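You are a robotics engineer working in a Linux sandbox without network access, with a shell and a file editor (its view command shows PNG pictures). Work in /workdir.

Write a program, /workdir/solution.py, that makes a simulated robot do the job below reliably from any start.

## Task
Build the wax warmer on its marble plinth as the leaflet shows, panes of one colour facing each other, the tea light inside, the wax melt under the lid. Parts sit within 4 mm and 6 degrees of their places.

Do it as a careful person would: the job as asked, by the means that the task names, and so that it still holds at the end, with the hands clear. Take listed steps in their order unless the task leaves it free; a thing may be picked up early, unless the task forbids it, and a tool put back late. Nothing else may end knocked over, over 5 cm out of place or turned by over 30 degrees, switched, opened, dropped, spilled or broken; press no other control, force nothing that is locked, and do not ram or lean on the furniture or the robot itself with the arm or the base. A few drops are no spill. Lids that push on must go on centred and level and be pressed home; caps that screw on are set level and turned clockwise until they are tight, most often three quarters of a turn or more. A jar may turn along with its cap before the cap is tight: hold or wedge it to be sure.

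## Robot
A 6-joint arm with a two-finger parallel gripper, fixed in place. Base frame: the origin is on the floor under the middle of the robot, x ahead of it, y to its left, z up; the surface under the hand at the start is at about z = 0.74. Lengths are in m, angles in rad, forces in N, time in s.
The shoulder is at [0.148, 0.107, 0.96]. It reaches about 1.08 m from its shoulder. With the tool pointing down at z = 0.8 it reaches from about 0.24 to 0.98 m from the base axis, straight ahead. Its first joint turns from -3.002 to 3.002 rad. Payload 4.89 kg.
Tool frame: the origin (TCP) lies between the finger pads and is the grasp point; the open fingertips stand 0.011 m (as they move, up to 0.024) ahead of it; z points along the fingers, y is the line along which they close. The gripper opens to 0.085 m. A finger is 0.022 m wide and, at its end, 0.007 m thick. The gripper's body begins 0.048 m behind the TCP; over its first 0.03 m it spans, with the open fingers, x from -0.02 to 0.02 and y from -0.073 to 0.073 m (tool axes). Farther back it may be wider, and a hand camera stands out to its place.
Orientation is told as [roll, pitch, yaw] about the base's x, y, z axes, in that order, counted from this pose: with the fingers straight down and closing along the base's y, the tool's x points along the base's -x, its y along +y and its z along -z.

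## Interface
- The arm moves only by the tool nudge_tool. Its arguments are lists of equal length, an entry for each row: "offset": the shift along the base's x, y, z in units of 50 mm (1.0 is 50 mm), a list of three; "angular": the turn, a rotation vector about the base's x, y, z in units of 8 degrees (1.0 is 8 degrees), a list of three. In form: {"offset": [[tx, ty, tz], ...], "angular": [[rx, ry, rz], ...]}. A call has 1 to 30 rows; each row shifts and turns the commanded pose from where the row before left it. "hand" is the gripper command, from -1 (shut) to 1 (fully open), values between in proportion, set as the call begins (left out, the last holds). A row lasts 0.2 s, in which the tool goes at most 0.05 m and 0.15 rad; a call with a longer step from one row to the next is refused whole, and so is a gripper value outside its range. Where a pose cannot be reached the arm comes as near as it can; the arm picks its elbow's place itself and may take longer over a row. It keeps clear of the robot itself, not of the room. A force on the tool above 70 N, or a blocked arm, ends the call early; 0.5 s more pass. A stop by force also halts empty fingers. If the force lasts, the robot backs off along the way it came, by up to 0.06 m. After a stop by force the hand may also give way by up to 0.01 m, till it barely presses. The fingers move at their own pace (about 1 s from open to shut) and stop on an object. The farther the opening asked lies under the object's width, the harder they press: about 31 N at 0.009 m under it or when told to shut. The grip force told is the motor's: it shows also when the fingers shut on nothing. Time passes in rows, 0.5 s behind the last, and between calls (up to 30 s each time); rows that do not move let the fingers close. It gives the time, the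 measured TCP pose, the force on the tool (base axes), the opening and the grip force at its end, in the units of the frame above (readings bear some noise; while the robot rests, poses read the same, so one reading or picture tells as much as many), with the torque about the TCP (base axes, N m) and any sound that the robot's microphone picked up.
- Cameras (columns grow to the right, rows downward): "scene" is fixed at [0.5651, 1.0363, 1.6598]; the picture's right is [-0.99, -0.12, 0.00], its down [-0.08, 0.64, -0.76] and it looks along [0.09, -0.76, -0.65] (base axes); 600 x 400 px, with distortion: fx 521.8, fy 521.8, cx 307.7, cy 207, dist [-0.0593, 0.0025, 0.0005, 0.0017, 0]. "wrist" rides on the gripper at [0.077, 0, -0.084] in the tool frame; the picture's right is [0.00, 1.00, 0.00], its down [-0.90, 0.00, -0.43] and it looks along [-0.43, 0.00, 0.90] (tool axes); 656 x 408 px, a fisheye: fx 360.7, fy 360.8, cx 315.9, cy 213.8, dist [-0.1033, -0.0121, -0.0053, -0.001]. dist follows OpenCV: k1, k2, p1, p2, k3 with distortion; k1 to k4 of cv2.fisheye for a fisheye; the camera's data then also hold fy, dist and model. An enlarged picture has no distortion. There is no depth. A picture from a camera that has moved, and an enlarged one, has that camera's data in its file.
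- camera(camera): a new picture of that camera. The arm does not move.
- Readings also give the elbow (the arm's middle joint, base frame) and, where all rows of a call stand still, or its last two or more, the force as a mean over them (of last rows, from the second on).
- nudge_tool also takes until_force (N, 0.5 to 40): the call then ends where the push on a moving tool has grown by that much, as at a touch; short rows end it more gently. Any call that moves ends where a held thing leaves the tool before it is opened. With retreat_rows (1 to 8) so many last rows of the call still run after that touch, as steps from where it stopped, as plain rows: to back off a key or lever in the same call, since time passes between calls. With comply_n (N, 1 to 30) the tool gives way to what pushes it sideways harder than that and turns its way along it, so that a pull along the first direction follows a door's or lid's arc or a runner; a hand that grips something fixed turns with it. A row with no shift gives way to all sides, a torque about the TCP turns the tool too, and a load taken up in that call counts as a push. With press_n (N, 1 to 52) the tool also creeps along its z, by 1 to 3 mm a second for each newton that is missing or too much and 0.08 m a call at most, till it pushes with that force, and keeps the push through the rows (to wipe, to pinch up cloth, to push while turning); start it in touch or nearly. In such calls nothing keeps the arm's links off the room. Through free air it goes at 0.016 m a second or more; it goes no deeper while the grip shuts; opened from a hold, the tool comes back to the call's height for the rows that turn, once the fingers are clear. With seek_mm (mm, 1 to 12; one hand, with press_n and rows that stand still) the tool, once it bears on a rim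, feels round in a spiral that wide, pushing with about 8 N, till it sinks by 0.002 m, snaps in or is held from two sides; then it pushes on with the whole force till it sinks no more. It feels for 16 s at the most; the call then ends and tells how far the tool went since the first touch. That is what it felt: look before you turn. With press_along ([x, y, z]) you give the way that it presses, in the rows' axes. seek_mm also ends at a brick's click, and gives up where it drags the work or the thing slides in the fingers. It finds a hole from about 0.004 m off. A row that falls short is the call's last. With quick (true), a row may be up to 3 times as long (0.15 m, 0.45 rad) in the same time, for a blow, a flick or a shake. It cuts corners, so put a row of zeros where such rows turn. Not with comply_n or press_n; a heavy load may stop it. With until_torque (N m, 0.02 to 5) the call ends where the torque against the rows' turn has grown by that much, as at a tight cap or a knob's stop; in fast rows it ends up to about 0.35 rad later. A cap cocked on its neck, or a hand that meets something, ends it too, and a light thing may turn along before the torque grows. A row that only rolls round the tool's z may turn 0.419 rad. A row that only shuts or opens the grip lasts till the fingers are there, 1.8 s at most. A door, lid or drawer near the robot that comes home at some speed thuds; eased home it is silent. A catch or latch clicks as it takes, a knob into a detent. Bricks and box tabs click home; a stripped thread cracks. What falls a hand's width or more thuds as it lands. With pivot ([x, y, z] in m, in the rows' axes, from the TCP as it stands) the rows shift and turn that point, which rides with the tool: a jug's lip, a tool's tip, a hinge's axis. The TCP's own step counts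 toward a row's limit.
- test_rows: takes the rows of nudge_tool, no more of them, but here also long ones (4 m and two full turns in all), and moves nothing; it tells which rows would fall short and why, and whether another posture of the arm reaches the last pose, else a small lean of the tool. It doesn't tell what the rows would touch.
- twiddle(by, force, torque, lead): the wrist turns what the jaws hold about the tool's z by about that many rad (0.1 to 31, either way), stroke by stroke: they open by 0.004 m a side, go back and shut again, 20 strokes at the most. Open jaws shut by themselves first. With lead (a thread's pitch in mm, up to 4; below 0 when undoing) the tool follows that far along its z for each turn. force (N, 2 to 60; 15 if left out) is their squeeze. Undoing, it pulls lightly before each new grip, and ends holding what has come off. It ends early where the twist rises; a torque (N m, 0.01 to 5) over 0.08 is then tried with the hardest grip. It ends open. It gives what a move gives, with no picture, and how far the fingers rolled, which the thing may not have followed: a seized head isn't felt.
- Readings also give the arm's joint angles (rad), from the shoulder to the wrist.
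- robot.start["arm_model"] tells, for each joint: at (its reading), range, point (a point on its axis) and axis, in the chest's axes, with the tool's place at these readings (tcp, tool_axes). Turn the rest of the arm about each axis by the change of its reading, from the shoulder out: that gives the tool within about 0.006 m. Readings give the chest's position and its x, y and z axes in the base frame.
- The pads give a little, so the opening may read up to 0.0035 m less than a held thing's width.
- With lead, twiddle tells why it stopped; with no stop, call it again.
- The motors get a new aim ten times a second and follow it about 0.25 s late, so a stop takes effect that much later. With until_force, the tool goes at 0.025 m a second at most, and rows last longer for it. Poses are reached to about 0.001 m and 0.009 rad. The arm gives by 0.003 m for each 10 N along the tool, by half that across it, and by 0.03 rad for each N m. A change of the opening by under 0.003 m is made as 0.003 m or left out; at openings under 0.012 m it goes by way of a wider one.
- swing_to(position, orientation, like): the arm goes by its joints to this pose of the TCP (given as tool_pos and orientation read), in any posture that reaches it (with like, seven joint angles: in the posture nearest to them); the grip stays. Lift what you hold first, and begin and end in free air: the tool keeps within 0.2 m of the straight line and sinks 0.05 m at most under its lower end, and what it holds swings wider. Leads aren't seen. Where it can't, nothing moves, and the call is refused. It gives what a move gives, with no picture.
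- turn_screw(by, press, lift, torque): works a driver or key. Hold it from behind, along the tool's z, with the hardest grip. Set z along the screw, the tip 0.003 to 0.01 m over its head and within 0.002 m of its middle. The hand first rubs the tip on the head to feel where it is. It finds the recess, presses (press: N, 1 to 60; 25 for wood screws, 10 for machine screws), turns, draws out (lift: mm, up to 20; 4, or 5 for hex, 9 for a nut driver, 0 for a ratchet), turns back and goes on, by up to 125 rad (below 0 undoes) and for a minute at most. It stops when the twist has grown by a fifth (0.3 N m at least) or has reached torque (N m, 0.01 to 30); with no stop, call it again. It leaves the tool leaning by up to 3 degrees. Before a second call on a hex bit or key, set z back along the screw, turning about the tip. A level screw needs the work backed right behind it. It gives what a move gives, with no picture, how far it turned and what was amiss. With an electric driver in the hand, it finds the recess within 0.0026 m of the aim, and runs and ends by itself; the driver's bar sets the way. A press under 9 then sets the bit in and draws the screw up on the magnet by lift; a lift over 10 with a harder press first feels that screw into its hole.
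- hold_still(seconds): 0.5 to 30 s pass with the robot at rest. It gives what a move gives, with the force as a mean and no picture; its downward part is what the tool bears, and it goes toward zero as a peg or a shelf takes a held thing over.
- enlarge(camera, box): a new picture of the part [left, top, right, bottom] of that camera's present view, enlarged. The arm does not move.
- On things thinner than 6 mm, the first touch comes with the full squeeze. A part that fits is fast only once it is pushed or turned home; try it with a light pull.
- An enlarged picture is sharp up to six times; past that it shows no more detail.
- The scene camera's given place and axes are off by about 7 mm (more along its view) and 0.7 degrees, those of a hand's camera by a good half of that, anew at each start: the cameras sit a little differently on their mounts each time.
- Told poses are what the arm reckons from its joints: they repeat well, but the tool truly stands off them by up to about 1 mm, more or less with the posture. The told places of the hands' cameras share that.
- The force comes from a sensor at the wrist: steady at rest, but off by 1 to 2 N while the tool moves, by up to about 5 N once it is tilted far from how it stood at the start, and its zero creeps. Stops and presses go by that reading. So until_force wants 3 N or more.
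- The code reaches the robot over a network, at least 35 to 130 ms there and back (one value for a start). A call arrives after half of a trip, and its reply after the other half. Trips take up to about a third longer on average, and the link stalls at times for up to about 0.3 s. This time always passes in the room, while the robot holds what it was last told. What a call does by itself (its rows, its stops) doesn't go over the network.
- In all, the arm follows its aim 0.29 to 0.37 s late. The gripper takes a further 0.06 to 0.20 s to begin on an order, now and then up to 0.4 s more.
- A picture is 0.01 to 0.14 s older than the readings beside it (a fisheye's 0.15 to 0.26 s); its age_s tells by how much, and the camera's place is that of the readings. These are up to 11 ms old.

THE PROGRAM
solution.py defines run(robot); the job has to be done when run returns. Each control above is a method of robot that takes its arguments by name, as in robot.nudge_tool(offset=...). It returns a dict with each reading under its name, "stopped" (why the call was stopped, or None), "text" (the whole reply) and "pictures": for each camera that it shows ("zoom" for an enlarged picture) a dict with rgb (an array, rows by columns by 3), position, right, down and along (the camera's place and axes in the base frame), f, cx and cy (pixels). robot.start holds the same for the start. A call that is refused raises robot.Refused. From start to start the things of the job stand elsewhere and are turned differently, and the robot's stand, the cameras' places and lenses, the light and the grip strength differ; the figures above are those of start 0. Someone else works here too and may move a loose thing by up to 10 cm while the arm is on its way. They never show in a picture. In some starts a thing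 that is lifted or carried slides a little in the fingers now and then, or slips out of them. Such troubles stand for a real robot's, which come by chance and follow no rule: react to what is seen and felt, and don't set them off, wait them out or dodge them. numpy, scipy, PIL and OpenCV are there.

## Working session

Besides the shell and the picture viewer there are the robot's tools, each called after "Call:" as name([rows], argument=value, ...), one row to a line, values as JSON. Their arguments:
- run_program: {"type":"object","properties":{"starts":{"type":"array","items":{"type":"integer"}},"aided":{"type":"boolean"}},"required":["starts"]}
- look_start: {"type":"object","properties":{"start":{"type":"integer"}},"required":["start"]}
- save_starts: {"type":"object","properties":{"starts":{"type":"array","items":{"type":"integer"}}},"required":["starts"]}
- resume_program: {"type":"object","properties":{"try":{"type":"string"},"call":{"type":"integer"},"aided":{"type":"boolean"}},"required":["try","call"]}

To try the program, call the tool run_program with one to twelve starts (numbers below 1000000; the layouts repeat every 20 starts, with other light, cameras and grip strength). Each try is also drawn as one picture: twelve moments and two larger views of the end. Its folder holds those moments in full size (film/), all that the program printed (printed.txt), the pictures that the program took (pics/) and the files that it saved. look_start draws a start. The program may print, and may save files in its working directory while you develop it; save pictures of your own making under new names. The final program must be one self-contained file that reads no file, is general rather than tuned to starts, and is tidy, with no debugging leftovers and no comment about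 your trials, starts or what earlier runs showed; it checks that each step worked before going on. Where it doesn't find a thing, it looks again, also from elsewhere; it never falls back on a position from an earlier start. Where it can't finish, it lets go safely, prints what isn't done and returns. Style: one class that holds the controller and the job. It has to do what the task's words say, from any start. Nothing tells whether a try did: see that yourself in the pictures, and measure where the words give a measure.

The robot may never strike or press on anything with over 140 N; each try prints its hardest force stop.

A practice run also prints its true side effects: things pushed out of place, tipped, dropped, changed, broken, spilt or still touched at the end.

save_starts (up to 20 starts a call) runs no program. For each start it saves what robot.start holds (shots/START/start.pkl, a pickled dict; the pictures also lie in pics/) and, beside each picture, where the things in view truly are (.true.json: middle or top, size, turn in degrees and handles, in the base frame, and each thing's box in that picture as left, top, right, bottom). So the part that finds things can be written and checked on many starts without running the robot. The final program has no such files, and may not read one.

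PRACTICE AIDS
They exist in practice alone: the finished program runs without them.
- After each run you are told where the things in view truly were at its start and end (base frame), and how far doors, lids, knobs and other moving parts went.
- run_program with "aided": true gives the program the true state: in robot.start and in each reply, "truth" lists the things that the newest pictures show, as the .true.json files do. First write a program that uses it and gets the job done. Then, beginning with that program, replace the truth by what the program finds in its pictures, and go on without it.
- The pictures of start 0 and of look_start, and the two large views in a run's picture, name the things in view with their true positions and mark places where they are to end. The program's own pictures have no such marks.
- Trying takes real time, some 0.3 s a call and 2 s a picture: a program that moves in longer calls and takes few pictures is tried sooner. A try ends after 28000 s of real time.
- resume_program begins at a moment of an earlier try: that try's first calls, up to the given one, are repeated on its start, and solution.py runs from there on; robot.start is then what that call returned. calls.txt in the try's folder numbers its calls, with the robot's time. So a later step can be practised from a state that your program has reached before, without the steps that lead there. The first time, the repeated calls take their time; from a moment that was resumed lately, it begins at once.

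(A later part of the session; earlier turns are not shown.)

```bash
cd /workdir && sed -n 1,420p src/c_job.py
```

```text
# ----------------------------------------------------------------- the job

SURVEY_PLACES = ((0.38, 0.3), (0.66, 0.3), (0.71, -0.07), (0.42, -0.07), (0.38, -0.44), (0.66, -0.44))
SURVEY_HEIGHT = 1.08
TABLE_AREA = (0.16, -0.78), (1.12, 0.62)
NUDGES = np.array([(0, 0), (0, 1), (0, -1), (1.5, 0), (-1.5, 0), (0, 2), (0, -2), (0, 3), (0, -3)]) * 0.9 * MM


class Builder:
    """Drives the arm and builds the warmer. Whatever goes wrong in a step raises RuntimeError."""

    def __init__(self, robot):
        self.robot = robot
        self.held = self.grip = None
        self.in_hand = np.eye(4)
        self.read(robot.start)
        self.aim = self.hand
        self.correction = np.eye(4)
        self.grey = self.rim = None
        self.surveys = 0
        self.lens = make_view(robot.start["pictures"]["wrist"], self.correction)
        self.mount = inverse(self.hand) @ self.lens.told

        self.plinth, self.leaflet = new_thing("plinth"), new_thing("leaflet")
        self.block, self.stand = new_thing("post block"), new_thing("pane stand")
        self.posts = [new_thing("post", self.block, place) for place in BLOCK_HOLES]
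        self.panes = [new_thing("pane", self.stand, place) for place in STAND_SLOTS]
        self.loose = [new_thing(name) for name in
                      ("top frame", "candle cup", "tea light", "wax melt", "melting dish", "lid")]
        self.things = [self.plinth, self.leaflet, self.block, self.stand] + self.loose + self.posts + self.panes

    # ---- moving

    def read(self, reply):
        self.reply = reply
        self.opening = reply["opening"]
        self.hand = shift(*reply["tool_pos"])
        self.hand[:3, :3] = Rotation.from_euler("xyz", reply["orientation"]).as_matrix()
        if self.held:
            self.held.pose = self.hand @ self.in_hand

    def send(self, steps, rest=0, **options):
        """Runs the hand through the steps, a row for each. Tells whether it was stopped on the way."""
        steps = list(steps) + [steps[-1] if steps else self.aim] * rest
        for first in range(0, len(steps), 30):
            poses = [self.aim] + steps[first:first + 30]
            pairs = list(zip(poses, poses[1:]))
            offsets = [(b[:3, 3] - a[:3, 3]) / 0.05 for a, b in pairs]
            turns = [Rotation.from_matrix(b[:3, :3] @ a[:3, :3].T).as_rotvec() / (8 * DEG) for a, b in pairs]
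            self.read(self.robot.nudge_tool(offset=np.array(offsets).tolist(), angular=np.array(turns).tolist(),
                                            **options))
            self.aim = poses[-1]
            off = inverse(self.aim) @ self.hand
            if self.reply["stopped"] or np.linalg.norm(off[:3, 3]) > 3 * MM or tilt_of(off) > 1.5 * DEG:
                self.aim = self.hand
            self.check_hold()
            if self.reply["stopped"]:
                return True
        return False

    def check_hold(self):
        if self.held and self.opening < max(self.grip.width - 6 * MM, 1.2 * MM):
            lost, self.held = self.held, None
            lost.found = False
            raise RuntimeError(f"the {lost.name} has left the fingers")

    def glide(self, *goals, stride=40 * MM, rest=0):
        """A free move through the goals, with a pause at each corner."""
        steps = []
        for start, goal in zip((self.aim,) + goals, goals):
            if not np.allclose(start, goal, atol=1e-5):
                steps += steps[-1:] + between(start, goal, stride, 0.13)
        if self.send(steps, rest):
            raise RuntimeError(f"the arm was {self.reply['stopped']}")

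    def feel(self, goal, force, stride=2 * MM):
        """A slow move that ends at a touch. Tells whether it did."""
        return self.send(between(self.aim, goal, stride, 0.02), until_force=force)

    def set_opening(self, opening):
        self.send([], rest=4, hand=float(np.clip(2 * opening / 0.085 - 1, -1, 1)))

    def settle(self, goal, point=(0, 0, 0), within=0.35 * MM):
        """Brings the hand to the goal so exactly that a point of it is right. The arm ignores the
        smallest steps, so it comes in by a short hop and twist."""
        for _ in range(3):
            self.glide(shift(z=5 * MM) @ goal @ turn(z=1.5 * DEG), goal, stride=15 * MM, rest=1)
            miss = moved(goal, point) - moved(self.hand, point)
            if np.linalg.norm(miss[:2]) < within and tilt_of(inverse(goal) @ self.hand) < 0.3 * DEG:
                break
            self.aim = self.hand
        if np.linalg.norm(miss) > 3 * MM:
            raise RuntimeError("the arm does not reach the place")
        self.aim = goal

    def rise(self, height):
        self.glide(within_reach(shift(z=max(0, height - self.aim[2, 3])) @ self.aim))

    # ---- keeping clear

    def known(self, *ignored):
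        return [thing for thing in self.things
                if thing.found and all(thing is not other for other in (self.held, *ignored))]

    def obstacles(self, *ignored):
        return [each for thing in self.known(*ignored) for each in body(thing)]

    @staticmethod
    def room_at(hand, points, boxes):
        """The reach to spare at a pose, and the gap between all that moves and the boxes."""
        spare, arm = arm_at(hand)
        near = [each for each in boxes if apart(each[0], hand) < 0.5]
        return spare, distance_to(near, np.vstack([moved(hand, points), arm])).min()

    def way_to(self, goal):
        """The lowest clear way to the goal, or None: up, across and down. It stays above the height
        of the loose parts, which someone may have moved."""
        start = self.aim
        boxes = self.obstacles() + [box(shift(z=TABLE), (-0.2, -1, -0.05), (1.3, 1, 0.025))]
        points = hand_points(self.opening)
        if self.held:
            points = np.vstack([points, box_points(body(self.held, self.in_hand), 10 * MM)])
        ends = [(end[:3, 3], self.room_at(end, points, boxes)[1]) for end in (start, goal)]

        def shortfall(way, enough):
            worst = 0.0
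            for a, b in zip(way, way[1:]):
                for pose in between(a, b, 20 * MM, 0.15):
                    wanted = min([25 * MM] + [gap + 0.3 * np.linalg.norm(pose[:3, 3] - end) for end, gap in ends])
                    spare, gap = self.room_at(pose, points, boxes)
                    worst = max(worst, wanted - gap - 2 * MM, -3 * spare)
                    if worst > enough:
                        return worst
            return worst

        ways = [[start, goal]]
        options = itertools.product(np.arange(0, 0.31, 0.025), (0, 0.06, 0.12, 0.2))
        for rise, pull in sorted(options, key=lambda option: option[0] + 0.8 * option[1]):
            first, last = (shift(z=max(start[2, 3], goal[2, 3]) + rise - end[2, 3]) @ end for end in (start, goal))
            ways.append([start, within_reach(first), within_reach(first, pull), within_reach(last, pull),
                         within_reach(last), goal])
        best, least = None, 18 * MM
        for way in ways:
            lack = shortfall(way, least)
            if lack < least:
                best, least = way[1:], lack
            if least <= 0:
                break
        return best

    def travel(self, goal):
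        way = self.way_to(goal)
        if way is None:
            raise RuntimeError("there is no clear way for the arm")
        self.glide(*way, rest=2)

    def awkwardness(self, poses, points, boxes):
        """A cost for working at these poses; infinite where the hand cannot be."""
        if abs(yaw_of(poses[0])) > 160 * DEG or tilt_of(poses[0]) > 70 * DEG:
            return math.inf
        if min(arm_at(pose)[0] for pose in poses) < 3 * MM:
            return math.inf
        spare, gap = np.min([self.room_at(pose, points, boxes) for pose in poses], axis=0)
        lowest = min(moved(poses[0], points)[:, 2].min(), arm_at(poses[0])[1][:, 2].min() - 10 * MM)
        if min(gap, lowest - TABLE) < 0.3 * MM:
            return math.inf
        return (4 * max(0, 1 - gap / (15 * MM)) ** 2 + max(0, 1 - spare / (25 * MM)) ** 2
                + tilt_of(poses[0]) / (16 * DEG) + 0.3 * (yaw_of(poses[0]) / QUARTER) ** 2)

    # ---- seeing

    def picture(self, points=None):
        """A view of the hand camera, enlarged to the points if there are any."""
        fingers = finger_boxes(self.hand, self.opening)
        if points is None:
            fingers = [(middle, half + 4 * MM) for middle, half in fingers]
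            shot = self.robot.camera(camera="wrist")["pictures"]["wrist"]
        else:
            self.lens.pose = self.hand @ self.mount @ self.correction
            pixels = np.clip(project(self.lens, points), (110, 0), self.lens.size - (110, 1))
            low, high = pixels.min(0), pixels.max(0)
            half = np.clip((high - low).max() / 2 + 8, 55, self.lens.size[1] / 2 - 1)
            middle = np.clip((low + high) / 2, half, self.lens.size - 1 - half)
            frame = [int(value) for value in np.concatenate([middle - half, middle + half])]
            shot = self.robot.enlarge(camera="wrist", box=frame)["pictures"]["zoom"]
        return make_view(shot, self.correction, fingers, body(self.held) if self.held else [])

    def close_up(self, *things):
        return self.picture(box_points([each for thing in things for each in body(thing)], 30 * MM))

    def survey(self):
        """Pictures of the whole table; each survey takes them from other places."""
        dx, dy = ((0, 0), (-0.05, 0.1), (0.04, -0.1))[self.surveys % 3]
        self.surveys += 1
        self.rise(SURVEY_HEIGHT)
        views = []
        for x, y in SURVEY_PLACES if self.hand[1, 3] > -0.07 else SURVEY_PLACES[::-1]:
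            self.glide(within_reach(level(x + dx, y + dy, SURVEY_HEIGHT)), stride=45 * MM, rest=2)
            views.append(self.picture())
        self.grey = np.median([table_grey(view) for view in views], axis=0)
        self.rim = table_rim(views, self.grey)
        return views

    def look_around(self, point, size):
        """Enlarged pictures of the space round a point, from above and from three sides."""
        points = box_points([(shift(*point), np.full(3, size / 2))], size)
        boxes, views = self.obstacles(), []
        for back, yaw in ((0.07, -1.3), (0.1, 0), (-0.03, 0), (0.07, 1.3)):
            poses = [within_reach(level(*point[:2], max(point[2] + 0.17, 0.98), yaw) @ shift(-back), pull)
                     for pull in (0, 0.04, 0.08, 0.12)]
            clear = [pose for pose in poses if self.room_at(pose, hand_points(self.opening), boxes)[1] > 20 * MM]
            way = clear and self.way_to(clear[0])
            if way:
                self.glide(*way, rest=2)
                views.append(self.picture(points))
        return views

    def contents(self, thing):
        """All that stands in the thing or on it."""
        inner = [other for other in self.things if other.host is thing]
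        return inner + [each for other in inner for each in self.contents(other)]

    def relocate(self, thing, pose):
        change = pose @ inverse(thing.pose)
        for each in [thing] + self.contents(thing):
            each.pose, each.found = change @ each.pose, True

    def unblock(self, views, *things):
        """Lets everything but these things stand in the way of the views."""
        boxes = self.obstacles(*things)
        for view in views:
            view.blockers = view.fingers + boxes + ([] if any(thing is self.held for thing in things) else view.load)

    def measure(self, views, thing, spread, pivot=(0, 0, 0)):
        """Fits a thing to the views near where it is thought to be. Gives the fit if it is good; several
        views need not agree as closely as one."""
        self.unblock(views, thing)
        edge_on = thing is self.held and thing.sort == "pane" and not self.grip.edgewise
        result = fit(views, PANE_EDGE_ON if edge_on else thing.kind.edges, thing.pose, spread, pivot,
                     grain=thing.kind.grain if len(views) == 1 else 2)
        return result if result.quality > (0.45 if thing.kind.sides else 0.6) and result.points >= 25 else None

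    def tint(self, views, thing, pose):
        """How much of the thing shows its colour."""
        shares = [colour_share(views, moved(pose, thing.kind.patch), colour, self.grey) for colour in thing.colours]
        return max(0.5 if share is None else share for share in shares)

    def seek(self, plan, thing):
        """Looks for an upright thing and its contents on the plan of the table."""
        group = [(each, inverse(thing.pose) @ each.pose) for each in [thing] + self.contents(thing)]
        members = [each for each, _ in group]
        edges = np.vstack([placed(place, each.kind.coarse) for each, place in group])
        if thing is self.leaflet:
            plan = make_plan(plan.views, (self.plinth.pose[0, 3], TABLE_AREA[0][1]), TABLE_AREA[1])
            yaws = np.arange(-30, 31, 1.5) * DEG
        else:
            yaws = yaw_of(thing.pose) + yaws_of(thing.kind)
        self.unblock(plan.views, *members)
        best, best_merit = None, 0.15
        for score, pose in scan(plan, edges, yaws, 8):
            if distance_to(self.obstacles(*members), moved(pose, [[0, 0, 5 * MM]]))[0] < 8 * MM:
                continue
            if thing is self.leaflet:
                result = fit(plan.views, thing.kind.edges, pose, (10, 50, 0, 0, 0, 2), count=1, grain=3)
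                score, pose = 1.5 * score * result.quality, result.pose
            shares = [self.tint(plan.views, each, pose @ place) for each, place in group]
            merit = score * min(1, shares[0] / 0.6) * min(1, np.mean(shares[1:] or [1]) / 0.6)
            if merit > best_merit:
                best, best_merit = pose, merit
        if best is not None:
            self.relocate(thing, best)
        return best is not None

    def find(self, things, views=None, rounds=3):
        """Finds upright things on the table, looking from elsewhere while one is missing. Gives the
        last views."""
        for _ in range(rounds):
            seen, views = views or self.survey(), None
            for view in seen:
                view.pose = view.told @ self.correction
            plan = make_plan(seen, *TABLE_AREA)
            things = [thing for thing in things if not self.seek(plan, thing)]
            if not things:
                break
        return seen

    def signs_of(self, part, views):
        return [evidence(view, part.colours[0], self.grey, self.known(part), self.rim) for view in views]

    def examine(self, part, point, seats):
        """Looks round a point for a part that may stand in one of the seats, stand on something or lie
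        in any way. Gives its pose and the views, or None."""
        kind, boxes = part.kind, self.obstacles(part)
        views = self.look_around(point, kind.size.max() + 30 * MM)
        if len(views) < 2:
            return None
        self.unblock(views, part)
        marks, area = self.signs_of(part, views), (point[:2] - 0.09, point[:2] + 0.09)
        pivot = np.array([0, 0, kind.size[2] / 2])
        core = pivot + 0.7 * (kind.edges[:, :3] - pivot)
        spread = np.array([5, 5, 5, 7, 7, {"post": 30}.get(part.sort, 7 if kind.sides else 0)])

        def coloured(pose):
            return votes(views, marks, moved(pose, core)).mean() > 0 or self.tint(views, part, pose) > 0.25

        def merit(result):
            taken = np.mean(distance_to(boxes, moved(result.pose, core)) < 0) > 0.4
            return -math.inf if taken else (result.quality - 0.35) * result.points

        starts = [seat for seat in seats if apart(seat, shift(*point)) < 0.08]
        for z in floors_at(point, boxes):
            standing = scan(make_plan(views, *area), kind.coarse, yaws_of(kind), 20, z)
            starts += [pose for _, pose in standing if coloured(pose)][:3]
        for near in blobs(views, marks, *area, 4 * MM, 1, point):
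            starts += tumbled_poses(views, marks, kind, near, boxes, 10)
        fits = [fit(views, kind.edges, start, spread, pivot, 1, kind.grain) for start in starts]
        for result in sorted(fits, key=merit, reverse=True)[:2]:
            for leeway in ([*kind.size / 3 / MM, *spread[3:] / 5], spread, spread / 2):
                result = max(result, fit(views, kind.edges, result.pose, leeway, pivot, 3, kind.grain), key=merit)
            clear = result.quality > (0.38 if part.sort == "post" else 0.5) and result.points >= 60
            if clear and merit(result) > 0 and coloured(result.pose):
                return laid_flat(part, result.pose, boxes), views
        return None

    def search(self, step, views):
        """Looks for a part that has fallen; the more often it was missed, the more places are tried."""
        part, slots = step.part, self.slots_for(step.part)
        last = middle_of(part)[:3, 3]
        for point in blobs(views, self.signs_of(part, views), *TABLE_AREA, 7 * MM, 1 + part.misses, last) + [last]:
            sighting = self.examine(part, point, [seat_of(place) for place in [step] + slots])
            if sighting:
                part.pose, part.views = sighting
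                part.found, part.host = True, None
                if lies_at(part, part.pose, seat_of(step), 5 * MM, 7 * DEG):
                    part.host, part.pose, part.views = step.host, seat_of(step), []
                elif any(lies_at(part, part.pose, seat_of(slot), 12 * MM, 12 * DEG) for slot in slots):
                    part.host = slots[0].host
                return

    def look_for(self, step):
        """Finds a part that is not where it was thought to be."""
        part = step.part
        part.misses += 1
        part.views = []
        self.set_opening(0.085)
        upright = part.misses == 1 and (part.host or part.sort not in ("post", "pane"))
        views = self.find([part.host or part] if upright else [], rounds=1)
        if not part.found:
            self.search(step, views)
        if not part.found:
            raise RuntimeError(f"the {part.name} is not to be seen")

    def calibrate_camera(self):
        """Looks at the plinth from several sides to learn how the camera sits on the hand."""
        views = []
        for forward, height, yaw in ((0, 0.98, 0), (0, 0.92, 1.5), (0.04, 0.92, 0.75), (-0.04, 0.92, 0),
                                     (0.04, 0.92, -0.75), (0, 0.92, -1.5)):
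            pose = level(*self.plinth.pose[:2, 3], height, yaw) @ shift(forward)
            self.glide(within_reach(pose), rest=2)
            views.append(self.close_up(self.plinth))
        result = calibrate(views, self.plinth.kind.edges, self.plinth.pose)
        if result is None or result.miss > 1.2:
            return False
        self.correction = result.correction
        self.relocate(self.plinth, result.pose)
        return True

    def get_bearings(self):
        """Finds everything on the table and tells the panes apart."""
        self.set_opening(0.085)
        for _ in range(4):
            views = self.find([self.plinth], rounds=1)
            if self.plinth.found and self.calibrate_camera():
                break
            self.plinth.found = False
        else:
            raise RuntimeError("the plinth is not to be seen")
        views = views + self.find([self.leaflet, self.block, self.stand] + self.loose, views)
        if not self.block.found or not self.stand.found:
            raise RuntimeError("the posts or the panes are not to be seen")
        self.unblock(views, *self.panes)

        def greenness(pane):
            green, orange = (colour_share(views, moved(pane.pose, pane.kind.patch), colour, self.grey) or 0
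                             for colour in ("green", "orange"))
            return green - orange

        self.panes.sort(key=greenness)
        for pane, colour in zip(self.panes, ("orange", "orange", "green", "green")):
            pane.colours, pane.name = [colour], f"{colour} pane"

    # ---- choosing

    def steps(self):
        """The leaflet's steps: the part, what it goes into, its place there, how deep it goes in, and by
        how much it may fall short of that."""
        frame, cup, light, melt, dish, lid = self.loose
        plan = [(cup, self.plinth, shift(z=22 * MM), 6), (light, cup, shift(z=14.5 * MM), 8.5)]
        plan += [(post, self.plinth, shift(*corner, 8 * MM), 20) for post, corner in zip(self.posts, CORNERS)]
        plan += [(pane, self.plinth, turn(z=k * QUARTER) @ shift(0, 46 * MM, 28 * MM), 104)
                 for pane, k in zip(self.panes, (0, 2, 1, 3))]
        plan += [(frame, self.plinth, shift(z=116 * MM), 16), (dish, frame, shift(z=6 * MM), 8),
                 (melt, dish, shift(z=11.5 * MM), 14.5), (lid, dish, shift(z=19.5 * MM), 6.5)]
        return [Record(part=part, host=host, place=place, depth=depth * MM, slack=max(2.5, depth / 10) * MM)
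                for part, host, place, depth in plan]

    def slots_for(self, part):
        """Steps that put a post or a pane back into a free place of its rack."""
        racks = {"post": (self.block, BLOCK_HOLES), "pane": (self.stand, STAND_SLOTS)}
        rack, places = racks.get(part.sort, (None, []))
        depths = [rack.kind.size[2] - place[2, 3] for place in places]
        steps = [Record(part=part, host=rack, place=place, depth=depth, slack=depth - 6 * MM)
                 for place, depth in zip(places, depths)]
        boxes = self.obstacles(part, rack)
        return [step for step in steps
                if distance_to(boxes, box_points(body(part, seat_of(step)), 10 * MM)).min() > 10 * MM]

    def open_places(self, part):
        """The points of the table within easy reach that are farthest from its rim, from all things and
        from where the part could not be put."""
```

```bash
cd /workdir && sed -n 420,770p src/c_job.py
```

```text
        from where the part could not be put."""
        grid = np.array(list(itertools.product(np.arange(0.44, 0.8, 0.11), np.arange(-0.45, 0.36, 0.1), [TABLE])))
        shunned = np.vstack([self.rim] + part.failed_places)
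        room = np.minimum(distance_to(self.obstacles(part), grid), cdist(grid, shunned).min(1))
        return grid[np.argsort(-room)[:6]]

    def rests_for(self, part):
        """Steps that stand a part up: a pane in its stand, anything else on the table."""
        if part.sort == "pane":
            return self.slots_for(part)
        return [Record(part=part, host=None, place=level(*point, yaw), depth=0, slack=6 * MM)
                for point in self.open_places(part) for yaw in yaws_of(part.kind, 30)]

    @staticmethod
    def gap_for(part, grip):
        """How far the fingers open to go round a part."""
        return min(grip.width + (14 if part.kind.sides else 18) * MM, 0.085)

    @staticmethod
    def hover_for(part, grip, hand):
        """The pose, back along the fingers, from which the camera looks at a part."""
        return hand @ shift(z=min(part.kind.size[2] - grip.tips[2], 25 * MM) + 25 * MM)

    def choose_spin(self, step, grip):
        """The best of the alike turns of a part in its seat, as (cost, spin)."""
        points = hand_points(min(grip.width + 9 * MM, 0.085))
        boxes = self.obstacles(step.part, step.host)
        options = []
        for spin in step.part.kind.spins:
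            hand = seat_of(step) @ spin @ grip.pose
            options.append((self.awkwardness([hand, shift(z=step.depth + 8 * MM) @ hand], points, boxes), spin))
        return min(options, key=lambda option: option[0])

    def choose_grip(self, part, grips, steps):
        """The grip and the step that suit each other and the way the part lies, or None. The part's
        pose becomes that of its likenesses to which the grip belongs."""
        boxes = self.obstacles(part)
        best, least = None, math.inf
        for grip in sorted(grips, key=lambda grip: tilt_of(grip.pose)):
            if tilt_of(grip.pose) / (16 * DEG) > least or sum(grip is other for other in part.failed_grips) > 1:
                continue
            pads = box(np.eye(4), (-PAD, -grip.width / 2, -tip_length(grip.width)), (PAD, grip.width / 2, 0.015))
            points = np.vstack([hand_points(self.gap_for(part, grip)), box_points([pads], 6 * MM)])
            takes = []
            for like in part.kind.likenesses:
                grasp = part.pose @ like @ grip.pose
                poses = [grasp, self.hover_for(part, grip, grasp), shift(z=25 * MM) @ grasp]
                takes.append((self.awkwardness(poses, points, boxes), like))
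            taking, like = min(takes, key=lambda option: option[0])
            for step in steps if taking < least else []:
                cost = taking + self.choose_spin(step, grip)[0]
                if cost < least:
                    best, least = (like, grip, step), cost
        if best is None:
            return None
        part.pose = part.pose @ best[0]
        return best[1:]

    # ---- handling

    def spot(self, part):
        """Measures a part from where the hand hovers. Tells whether it is there."""
        view = self.close_up(part, part.host or part)
        if part.views:
            self.unblock([view], part)
            share, points = agreement([view], part.kind.edges, part.pose, 1.5 * MM)
            return share > 0.3 or points < 25
        if part.host:
            rack = self.measure([view], part.host, (8, 8, 0, 0, 0, 4))
            if rack is None:
                return False
            self.relocate(part.host, rack.pose)
            result = self.measure([view], part, (2, 2, 0, 2, 2, 3))
        else:
            result = self.measure([view], part, (10, 10, 2, 0, 0, 5) if part.kind.sides else (10, 10, 0, 0, 0, 0))
        if result is None or (not part.host and self.tint([view], part, result.pose) < 0.25):
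            return False
        part.pose = level(*result.pose[:2, 3], part.pose[2, 3], yaw_of(result.pose))
        return True

    def drag_clear(self, part):
        """Draws a part that the fingers cannot get round toward the open, under the shut fingertips."""
        boxes, points = self.obstacles(part), box_points(body(part), 10 * MM) + [0, 0, 3 * MM]
        middle, fingers = middle_of(part)[:3, 3], hand_points(0)
        low, high = self.rim.min(0)[:2] + 0.07, self.rim.max(0)[:2] - 0.07

        def openness(way):
            gaps = [distance_to(boxes, points + share * way).min() for share in np.linspace(0, 1, 12)]
            free = min(gaps) > min(gaps[0], 5 * MM) - 2 * MM and (low < (middle + way)[:2]).all() and (
                (middle + way)[:2] < high).all()
            return min(gaps[-1], 0.07) - 0.1 * np.linalg.norm(way) if free else -1

        ways = [length * turn(z=angle * DEG)[:3, 0] for length in (0.04, 0.08, 0.12) for angle in range(0, 360, 10)]
        hands = [level(*middle + [0, 0, 8 * MM], yaw * DEG) @ turn(y=lean * DEG) @ shift(z=tip_length(0))
                 for yaw in range(-150, 151, 15) for lean in (0, 15, -15, 30)]
        way = max(ways, key=openness)
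        costs = [self.awkwardness([shift(*share * way) @ hand for share in (0, 0.25, 0.5, 1)]
                                  + [hand @ shift(z=0.05)], fingers, boxes) for hand in hands]
        if openness(way) > -1 and min(costs) < math.inf:
            hand = hands[np.argmin(costs)]
            self.set_opening(0)
            self.travel(hand @ shift(z=0.05))
            if self.feel(hand @ shift(z=-0.03), 4, stride=4 * MM):
                self.send(between(self.aim, shift(*way) @ self.aim, 6 * MM, 1), press_n=7, press_along=[0, 0, -1])
            self.glide(within_reach(shift(z=0.05) @ self.aim))
            part.pose = shift(*way) @ part.pose

    def approach(self, step):
        """Hovers over the part with open fingers. Gives the grip, and the step for which it serves:
        the given one, or one that first stands the part up."""
        part = step.part
        usual, slanted = GRIPS[part.sort]
        for _ in range(3):
            upright = abs(part.pose[2, 2]) > math.cos(20 * DEG)
            choice = (upright and self.choose_grip(part, usual, [step])
                      or self.choose_grip(part, usual + slanted, self.rests_for(part)))
            if choice is None:
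                part.found = False
                if part.views:
                    self.drag_clear(part)
                raise RuntimeError(f"the hand cannot get at the {part.name}")
            grip, expected = choice[0], part.pose
            self.set_opening(self.gap_for(part, grip))
            self.travel(self.hover_for(part, grip, part.pose @ grip.pose))
            if not self.spot(part):
                part.found = False
                raise RuntimeError(f"the {part.name} is not where it was")
            if apart(part.pose, expected) < 8 * MM:
                break
        return choice

    def take(self, part, grip):
        """Grips the part and lifts it clear. A grip that loses it gets a second chance; one that
        cannot close on it or lift it does not."""
        part.failed_grips.append(grip)
        grasp = part.pose @ grip.pose
        hover = self.hover_for(part, grip, grasp)
        self.settle(hover, within=0.6 * MM)
        touched = self.feel(grasp, 5, stride=4 * MM)
        if not touched or np.linalg.norm(self.hand[:3, 3] - grasp[:3, 3]) < 2.5 * MM:
            self.set_opening(max(grip.width - 12 * MM, 0))
            if abs(self.opening - grip.width) < min(4 * MM, grip.width / 2):
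                dx, _, dz = (inverse(self.hand) @ grasp)[:3, 3]
                self.held, self.grip, self.in_hand = part, grip, shift(dx, 0, dz) @ inverse(grip.pose)
                holder = self.posts[0] if part.host is self.plinth else part.host
                top = holder.pose[2, 3] + holder.kind.size[2] if holder else part.pose[2, 3]
                lift = within_reach(shift(z=top - part.pose[2, 3] + 25 * MM) @ self.aim)
                part.host, part.misses, part.views = None, 0, []
                if not self.feel(lift, 20, stride=5 * MM):
                    part.failed_grips = []
                    return
                self.glide(grasp, stride=5 * MM)
                self.held = None
            self.set_opening(self.gap_for(part, grip))
        part.failed_grips.append(grip)
        part.found = False
        self.glide(hover, stride=10 * MM)
        raise RuntimeError(f"the fingers could not take the {part.name}")

    def measure_hold(self, view):
        """Measures how the part sits in the fingers. It may have slid down or turned, but a small
        change in height or tilt, or a rise, is more likely the fit's own error."""
        part, grip = self.held, self.grip
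        spin = 1 if part.kind.sides else 0

        def measured(along, down, tilt):
            spread = (1, along, down, tilt, spin, spin) if grip.edgewise else (along, 1, down, spin, tilt, spin)
            return self.measure([view], part, spread, grip.tips)

        result, turned = measured(8, 22, 1), measured(12, 22, 20)
        if turned and tilt_of(inverse(part.pose) @ turned.pose) > 4.5 * DEG and (
                not result or turned.quality > result.quality + 0.04):
            result = turned
        elif result and not grip.edgewise:
            slide = (inverse(part.pose) @ result.pose)[:3, 3]
            if np.abs(slide).max() < 2 * MM or slide[2] > 2 * MM:
                unmoved = measured(2, 0, 0.5 if part.kind.size[2] > 50 * MM else 0)
                result = unmoved if unmoved and unmoved.quality > result.quality - 0.15 else result
        if result:
            self.in_hand, part.pose = inverse(self.hand) @ result.pose, result.pose

    def measure_site(self, view, step):
        """Measures what the part goes into; panes and the frame go by the tops of the posts, too. Tells
        whether it is there, as far as the view can show."""
        host = step.host
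        posts = self.posts if host is self.plinth and step.part.sort in ("pane", "top frame") else []
        edges = np.vstack([host.kind.edges] + [placed(inverse(host.pose) @ post.pose, POST_TOP) for post in posts])
        self.unblock([view], host, *posts)
        result = fit([view], edges, host.pose, (4, 4, 0, 0, 0, 1.5 if host.kind.sides else 0))
        shows, matches = result.points >= (100 if posts else 25), result.quality > (0.33 if posts else 0.4)
        if shows and matches:
            self.relocate(host, result.pose)
        return matches or not shows

    def lower(self, step, seat):
        """Lowers the held part into the seat by feel. Tells whether it went in; if not, lifts it again."""
        part = self.held

        def hand_at(height, sideways=0.0):
            return shift(z=height) @ seat @ shift(y=sideways) @ inverse(self.in_hand)

        self.settle(hand_at(step.depth + 2.5 * MM), self.in_hand[:3, 3])
        touched = False
        if part.sort == "pane" and step.host is self.plinth:
            # A wiggle draws a leaning post's groove over the pane's edge.
            entered = step.depth - 10 * MM
            touched = self.feel(hand_at(entered), 4)
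            if not touched:
                self.glide(*(hand_at(entered, way * MM) for way in (3, -3, 0)), stride=1 * MM)
                touched = self.feel(hand_at(8 * MM), 5, stride=4 * MM)
        if not touched:
            self.feel(hand_at(-4 * MM), 10 if part.sort == "post" else 4, stride=1.5 * MM)
        height = part.pose[2, 3] - seat[2, 3]
        # A round part drops the last bit, where the fingertips meet the rim of its seat.
        tips = moved(self.hand, [0, 0, -tip_length(self.opening)])[2] - part.pose[2, 3]
        drop = 0 if part.kind.sides else max(0, step.depth - tips + PAD * math.sin(tilt_of(self.hand)))
        if height < step.slack + drop:
            return True
        out = shift(z=step.depth + 8 * MM - height) @ self.aim
        self.glide(out, within_reach(shift(z=17 * MM) @ out), stride=6 * MM)
        return False

    def put(self, step):
        """Carries the held part to its seat, puts it in and lets go."""
        part, grip = self.held, self.grip
        spin = self.choose_spin(step, grip)[1]
        part.failed_places.append(seat_of(step)[:3, 3])
        for nudges in (NUDGES[:1], NUDGES[:1], NUDGES):
            seat = seat_of(step) @ spin
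            above = shift(z=step.depth + 25 * MM) @ seat @ inverse(self.in_hand)
            self.travel(within_reach(above @ shift(0 if part.kind.sides else 25 * MM)))
            site = moved(seat, spots(35, step.depth / MM)[:, :3])
            view = self.picture(np.vstack([box_points(body(part), 30 * MM), site]))
            self.measure_hold(view)
            if step.host and not self.measure_site(view, step):
                self.find([self.plinth if step.host.fitted else step.host], rounds=1)
            elif any(self.lower(step, seat_of(step) @ shift(*nudge) @ spin) for nudge in nudges):
                break
        else:
            raise RuntimeError(f"the {part.name} does not go in")
        part.host, part.pose, part.failed_places = step.host, seat_of(step) @ spin, []
        self.let_go(part)

    def let_go(self, part):
        self.held = None
        self.set_opening(self.grip.width + 9 * MM)
        self.glide(self.hover_for(part, self.grip, self.aim), stride=8 * MM, rest=2)

    def is_seated(self, step):
        """Looks whether a part that has just been let go sits in its place."""
        part = step.part
        if part.sort == "pane":
            self.glide(within_reach(shift(z=25 * MM) @ self.aim @ shift(y=20 * MM)), rest=2)
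        spread = (3, 3, 4, 4, 4, 4) if part.kind.sides else (4, 4, 0, 0, 0, 0)
        result = self.measure([self.close_up(part)], part, spread)
        return result is not None and lies_at(part, result.pose, seat_of(step), 3.5 * MM, 5.5 * DEG)

    def post_leans(self):
        """Looks from above whether a post leans, as it does when a pane has missed its groove."""
        self.travel(within_reach(level(*self.plinth.pose[:2, 3], 0.98, yaw_of(self.aim)) @ shift(35 * MM)))
        view = self.close_up(*self.posts)
        top = shift(z=KINDS["post"].size[2])
        fits = [(post, self.measure([view], post, (0, 0, 0, 4, 4, 3))) for post in self.posts]
        return any(result and apart(result.pose @ top, post.pose @ top) > 3.3 * MM for post, result in fits)

    def top_is_askew(self, lid):
        """Looks whether the frame or the lid stands off the plinth's middle, as the posts have play."""
        views = self.look_around(moved(self.plinth.pose, [0, 0, 0.09]), 0.15)
        frame = lid.host.host
        for thing in (self.plinth, frame, lid):
            result = self.measure(views, thing, (6, 6, 0, 0, 0, 2 if thing.kind.sides else 0))
            if result:
                self.relocate(thing, result.pose)
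        return max(apart(frame.pose, self.plinth.pose), apart(lid.pose, self.plinth.pose)) > 2.5 * MM

    def square_up(self, lid):
        """Eases the lid over the plinth's middle by its knob. It first goes a little beyond, since the
        dish and the frame follow only once their play is taken up."""
        grip, frame = self.grip, lid.host.host
        self.set_opening(self.gap_for(lid, grip))
        self.travel(self.hover_for(lid, grip, lid.pose @ grip.pose))
        if not self.feel(lid.pose @ grip.pose, 5, stride=4 * MM):
            self.set_opening(grip.width - 12 * MM)
            beyond = shift(*0.6 * (self.plinth.pose - frame.pose)[:2, 3])
            for thing in (frame, lid.host, lid):
                self.relocate(thing, shift(*(self.plinth.pose - thing.pose)[:2, 3]) @ thing.pose)
            for goal in (beyond @ lid.pose, lid.pose):
                self.feel(goal @ grip.pose, 10, stride=1 * MM)
            self.feel(shift(z=-4 * MM) @ self.aim, 4, stride=1.5 * MM)
        self.let_go(lid)

    def install(self, step):
        """Builds one part in and checks it, going back to whatever went wrong."""
        part = step.part
        for _ in range(12):
            try:
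                if self.held:
                    self.set_down()
                if not part.found:
                    self.look_for(step)
                if part.host is not step.host or (part.sort == "pane" and self.post_leans()):
                    grip, goal = self.approach(step)
                    self.take(part, grip)
                    self.put(goal)
                elif part.sort == "lid" and self.top_is_askew(part):
                    self.square_up(part)
                else:
                    return
                if part.host is step.host and not self.is_seated(step):
                    part.found, part.host, part.misses = False, None, 1
            except RuntimeError as trouble:
                print(f"Trying again: {trouble}.")
        raise RuntimeError(f"the {part.name} could not be built in")

    def set_down(self):
        """Stands the held part in a free place."""
        rests = [(self.choose_spin(rest, self.grip)[0], rest) for rest in self.rests_for(self.held)]
        cost, rest = min(rests, key=lambda option: option[0], default=(math.inf, None))
        if cost == math.inf:
            raise RuntimeError(f"there is no place to put the {self.held.name} down")
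        self.put(rest)

    def withdraw(self):
        """Lowers whatever is still held till it touches, over a free place if there is a way to one,
        lets go and takes the hand away."""
        if self.held:
            poses = [shift(*point) @ shift(z=0.03) @ inverse(self.in_hand) for point in self.open_places(self.held)]
            ways = (self.way_to(within_reach(pose)) for pose in poses)
            self.glide(*next(filter(None, ways), []))
            self.feel(shift(z=TABLE - self.aim[2, 3]) @ self.aim, 5, stride=4 * MM)
            self.let_go(self.held)
        self.glide(within_reach(shift(z=0.08) @ self.aim), within_reach(shift(z=0.08) @ self.aim, 0.12))

    def work(self):
        try:
            self.get_bearings()
            for step in self.steps():
                self.install(step)
                step.part.fitted = True
        except (RuntimeError, self.robot.Refused) as trouble:
            missing = [step.part.name for step in self.steps() if not step.part.fitted]
            print(f"Stopped: {trouble}. Not built in: {', '.join(missing)}.")
        for _ in range(3):
            try:
                return self.withdraw()
            except (RuntimeError, self.robot.Refused) as trouble:
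                print(f"While taking the hand away: {trouble}.")


def run(robot):
    Builder(robot).work()
```

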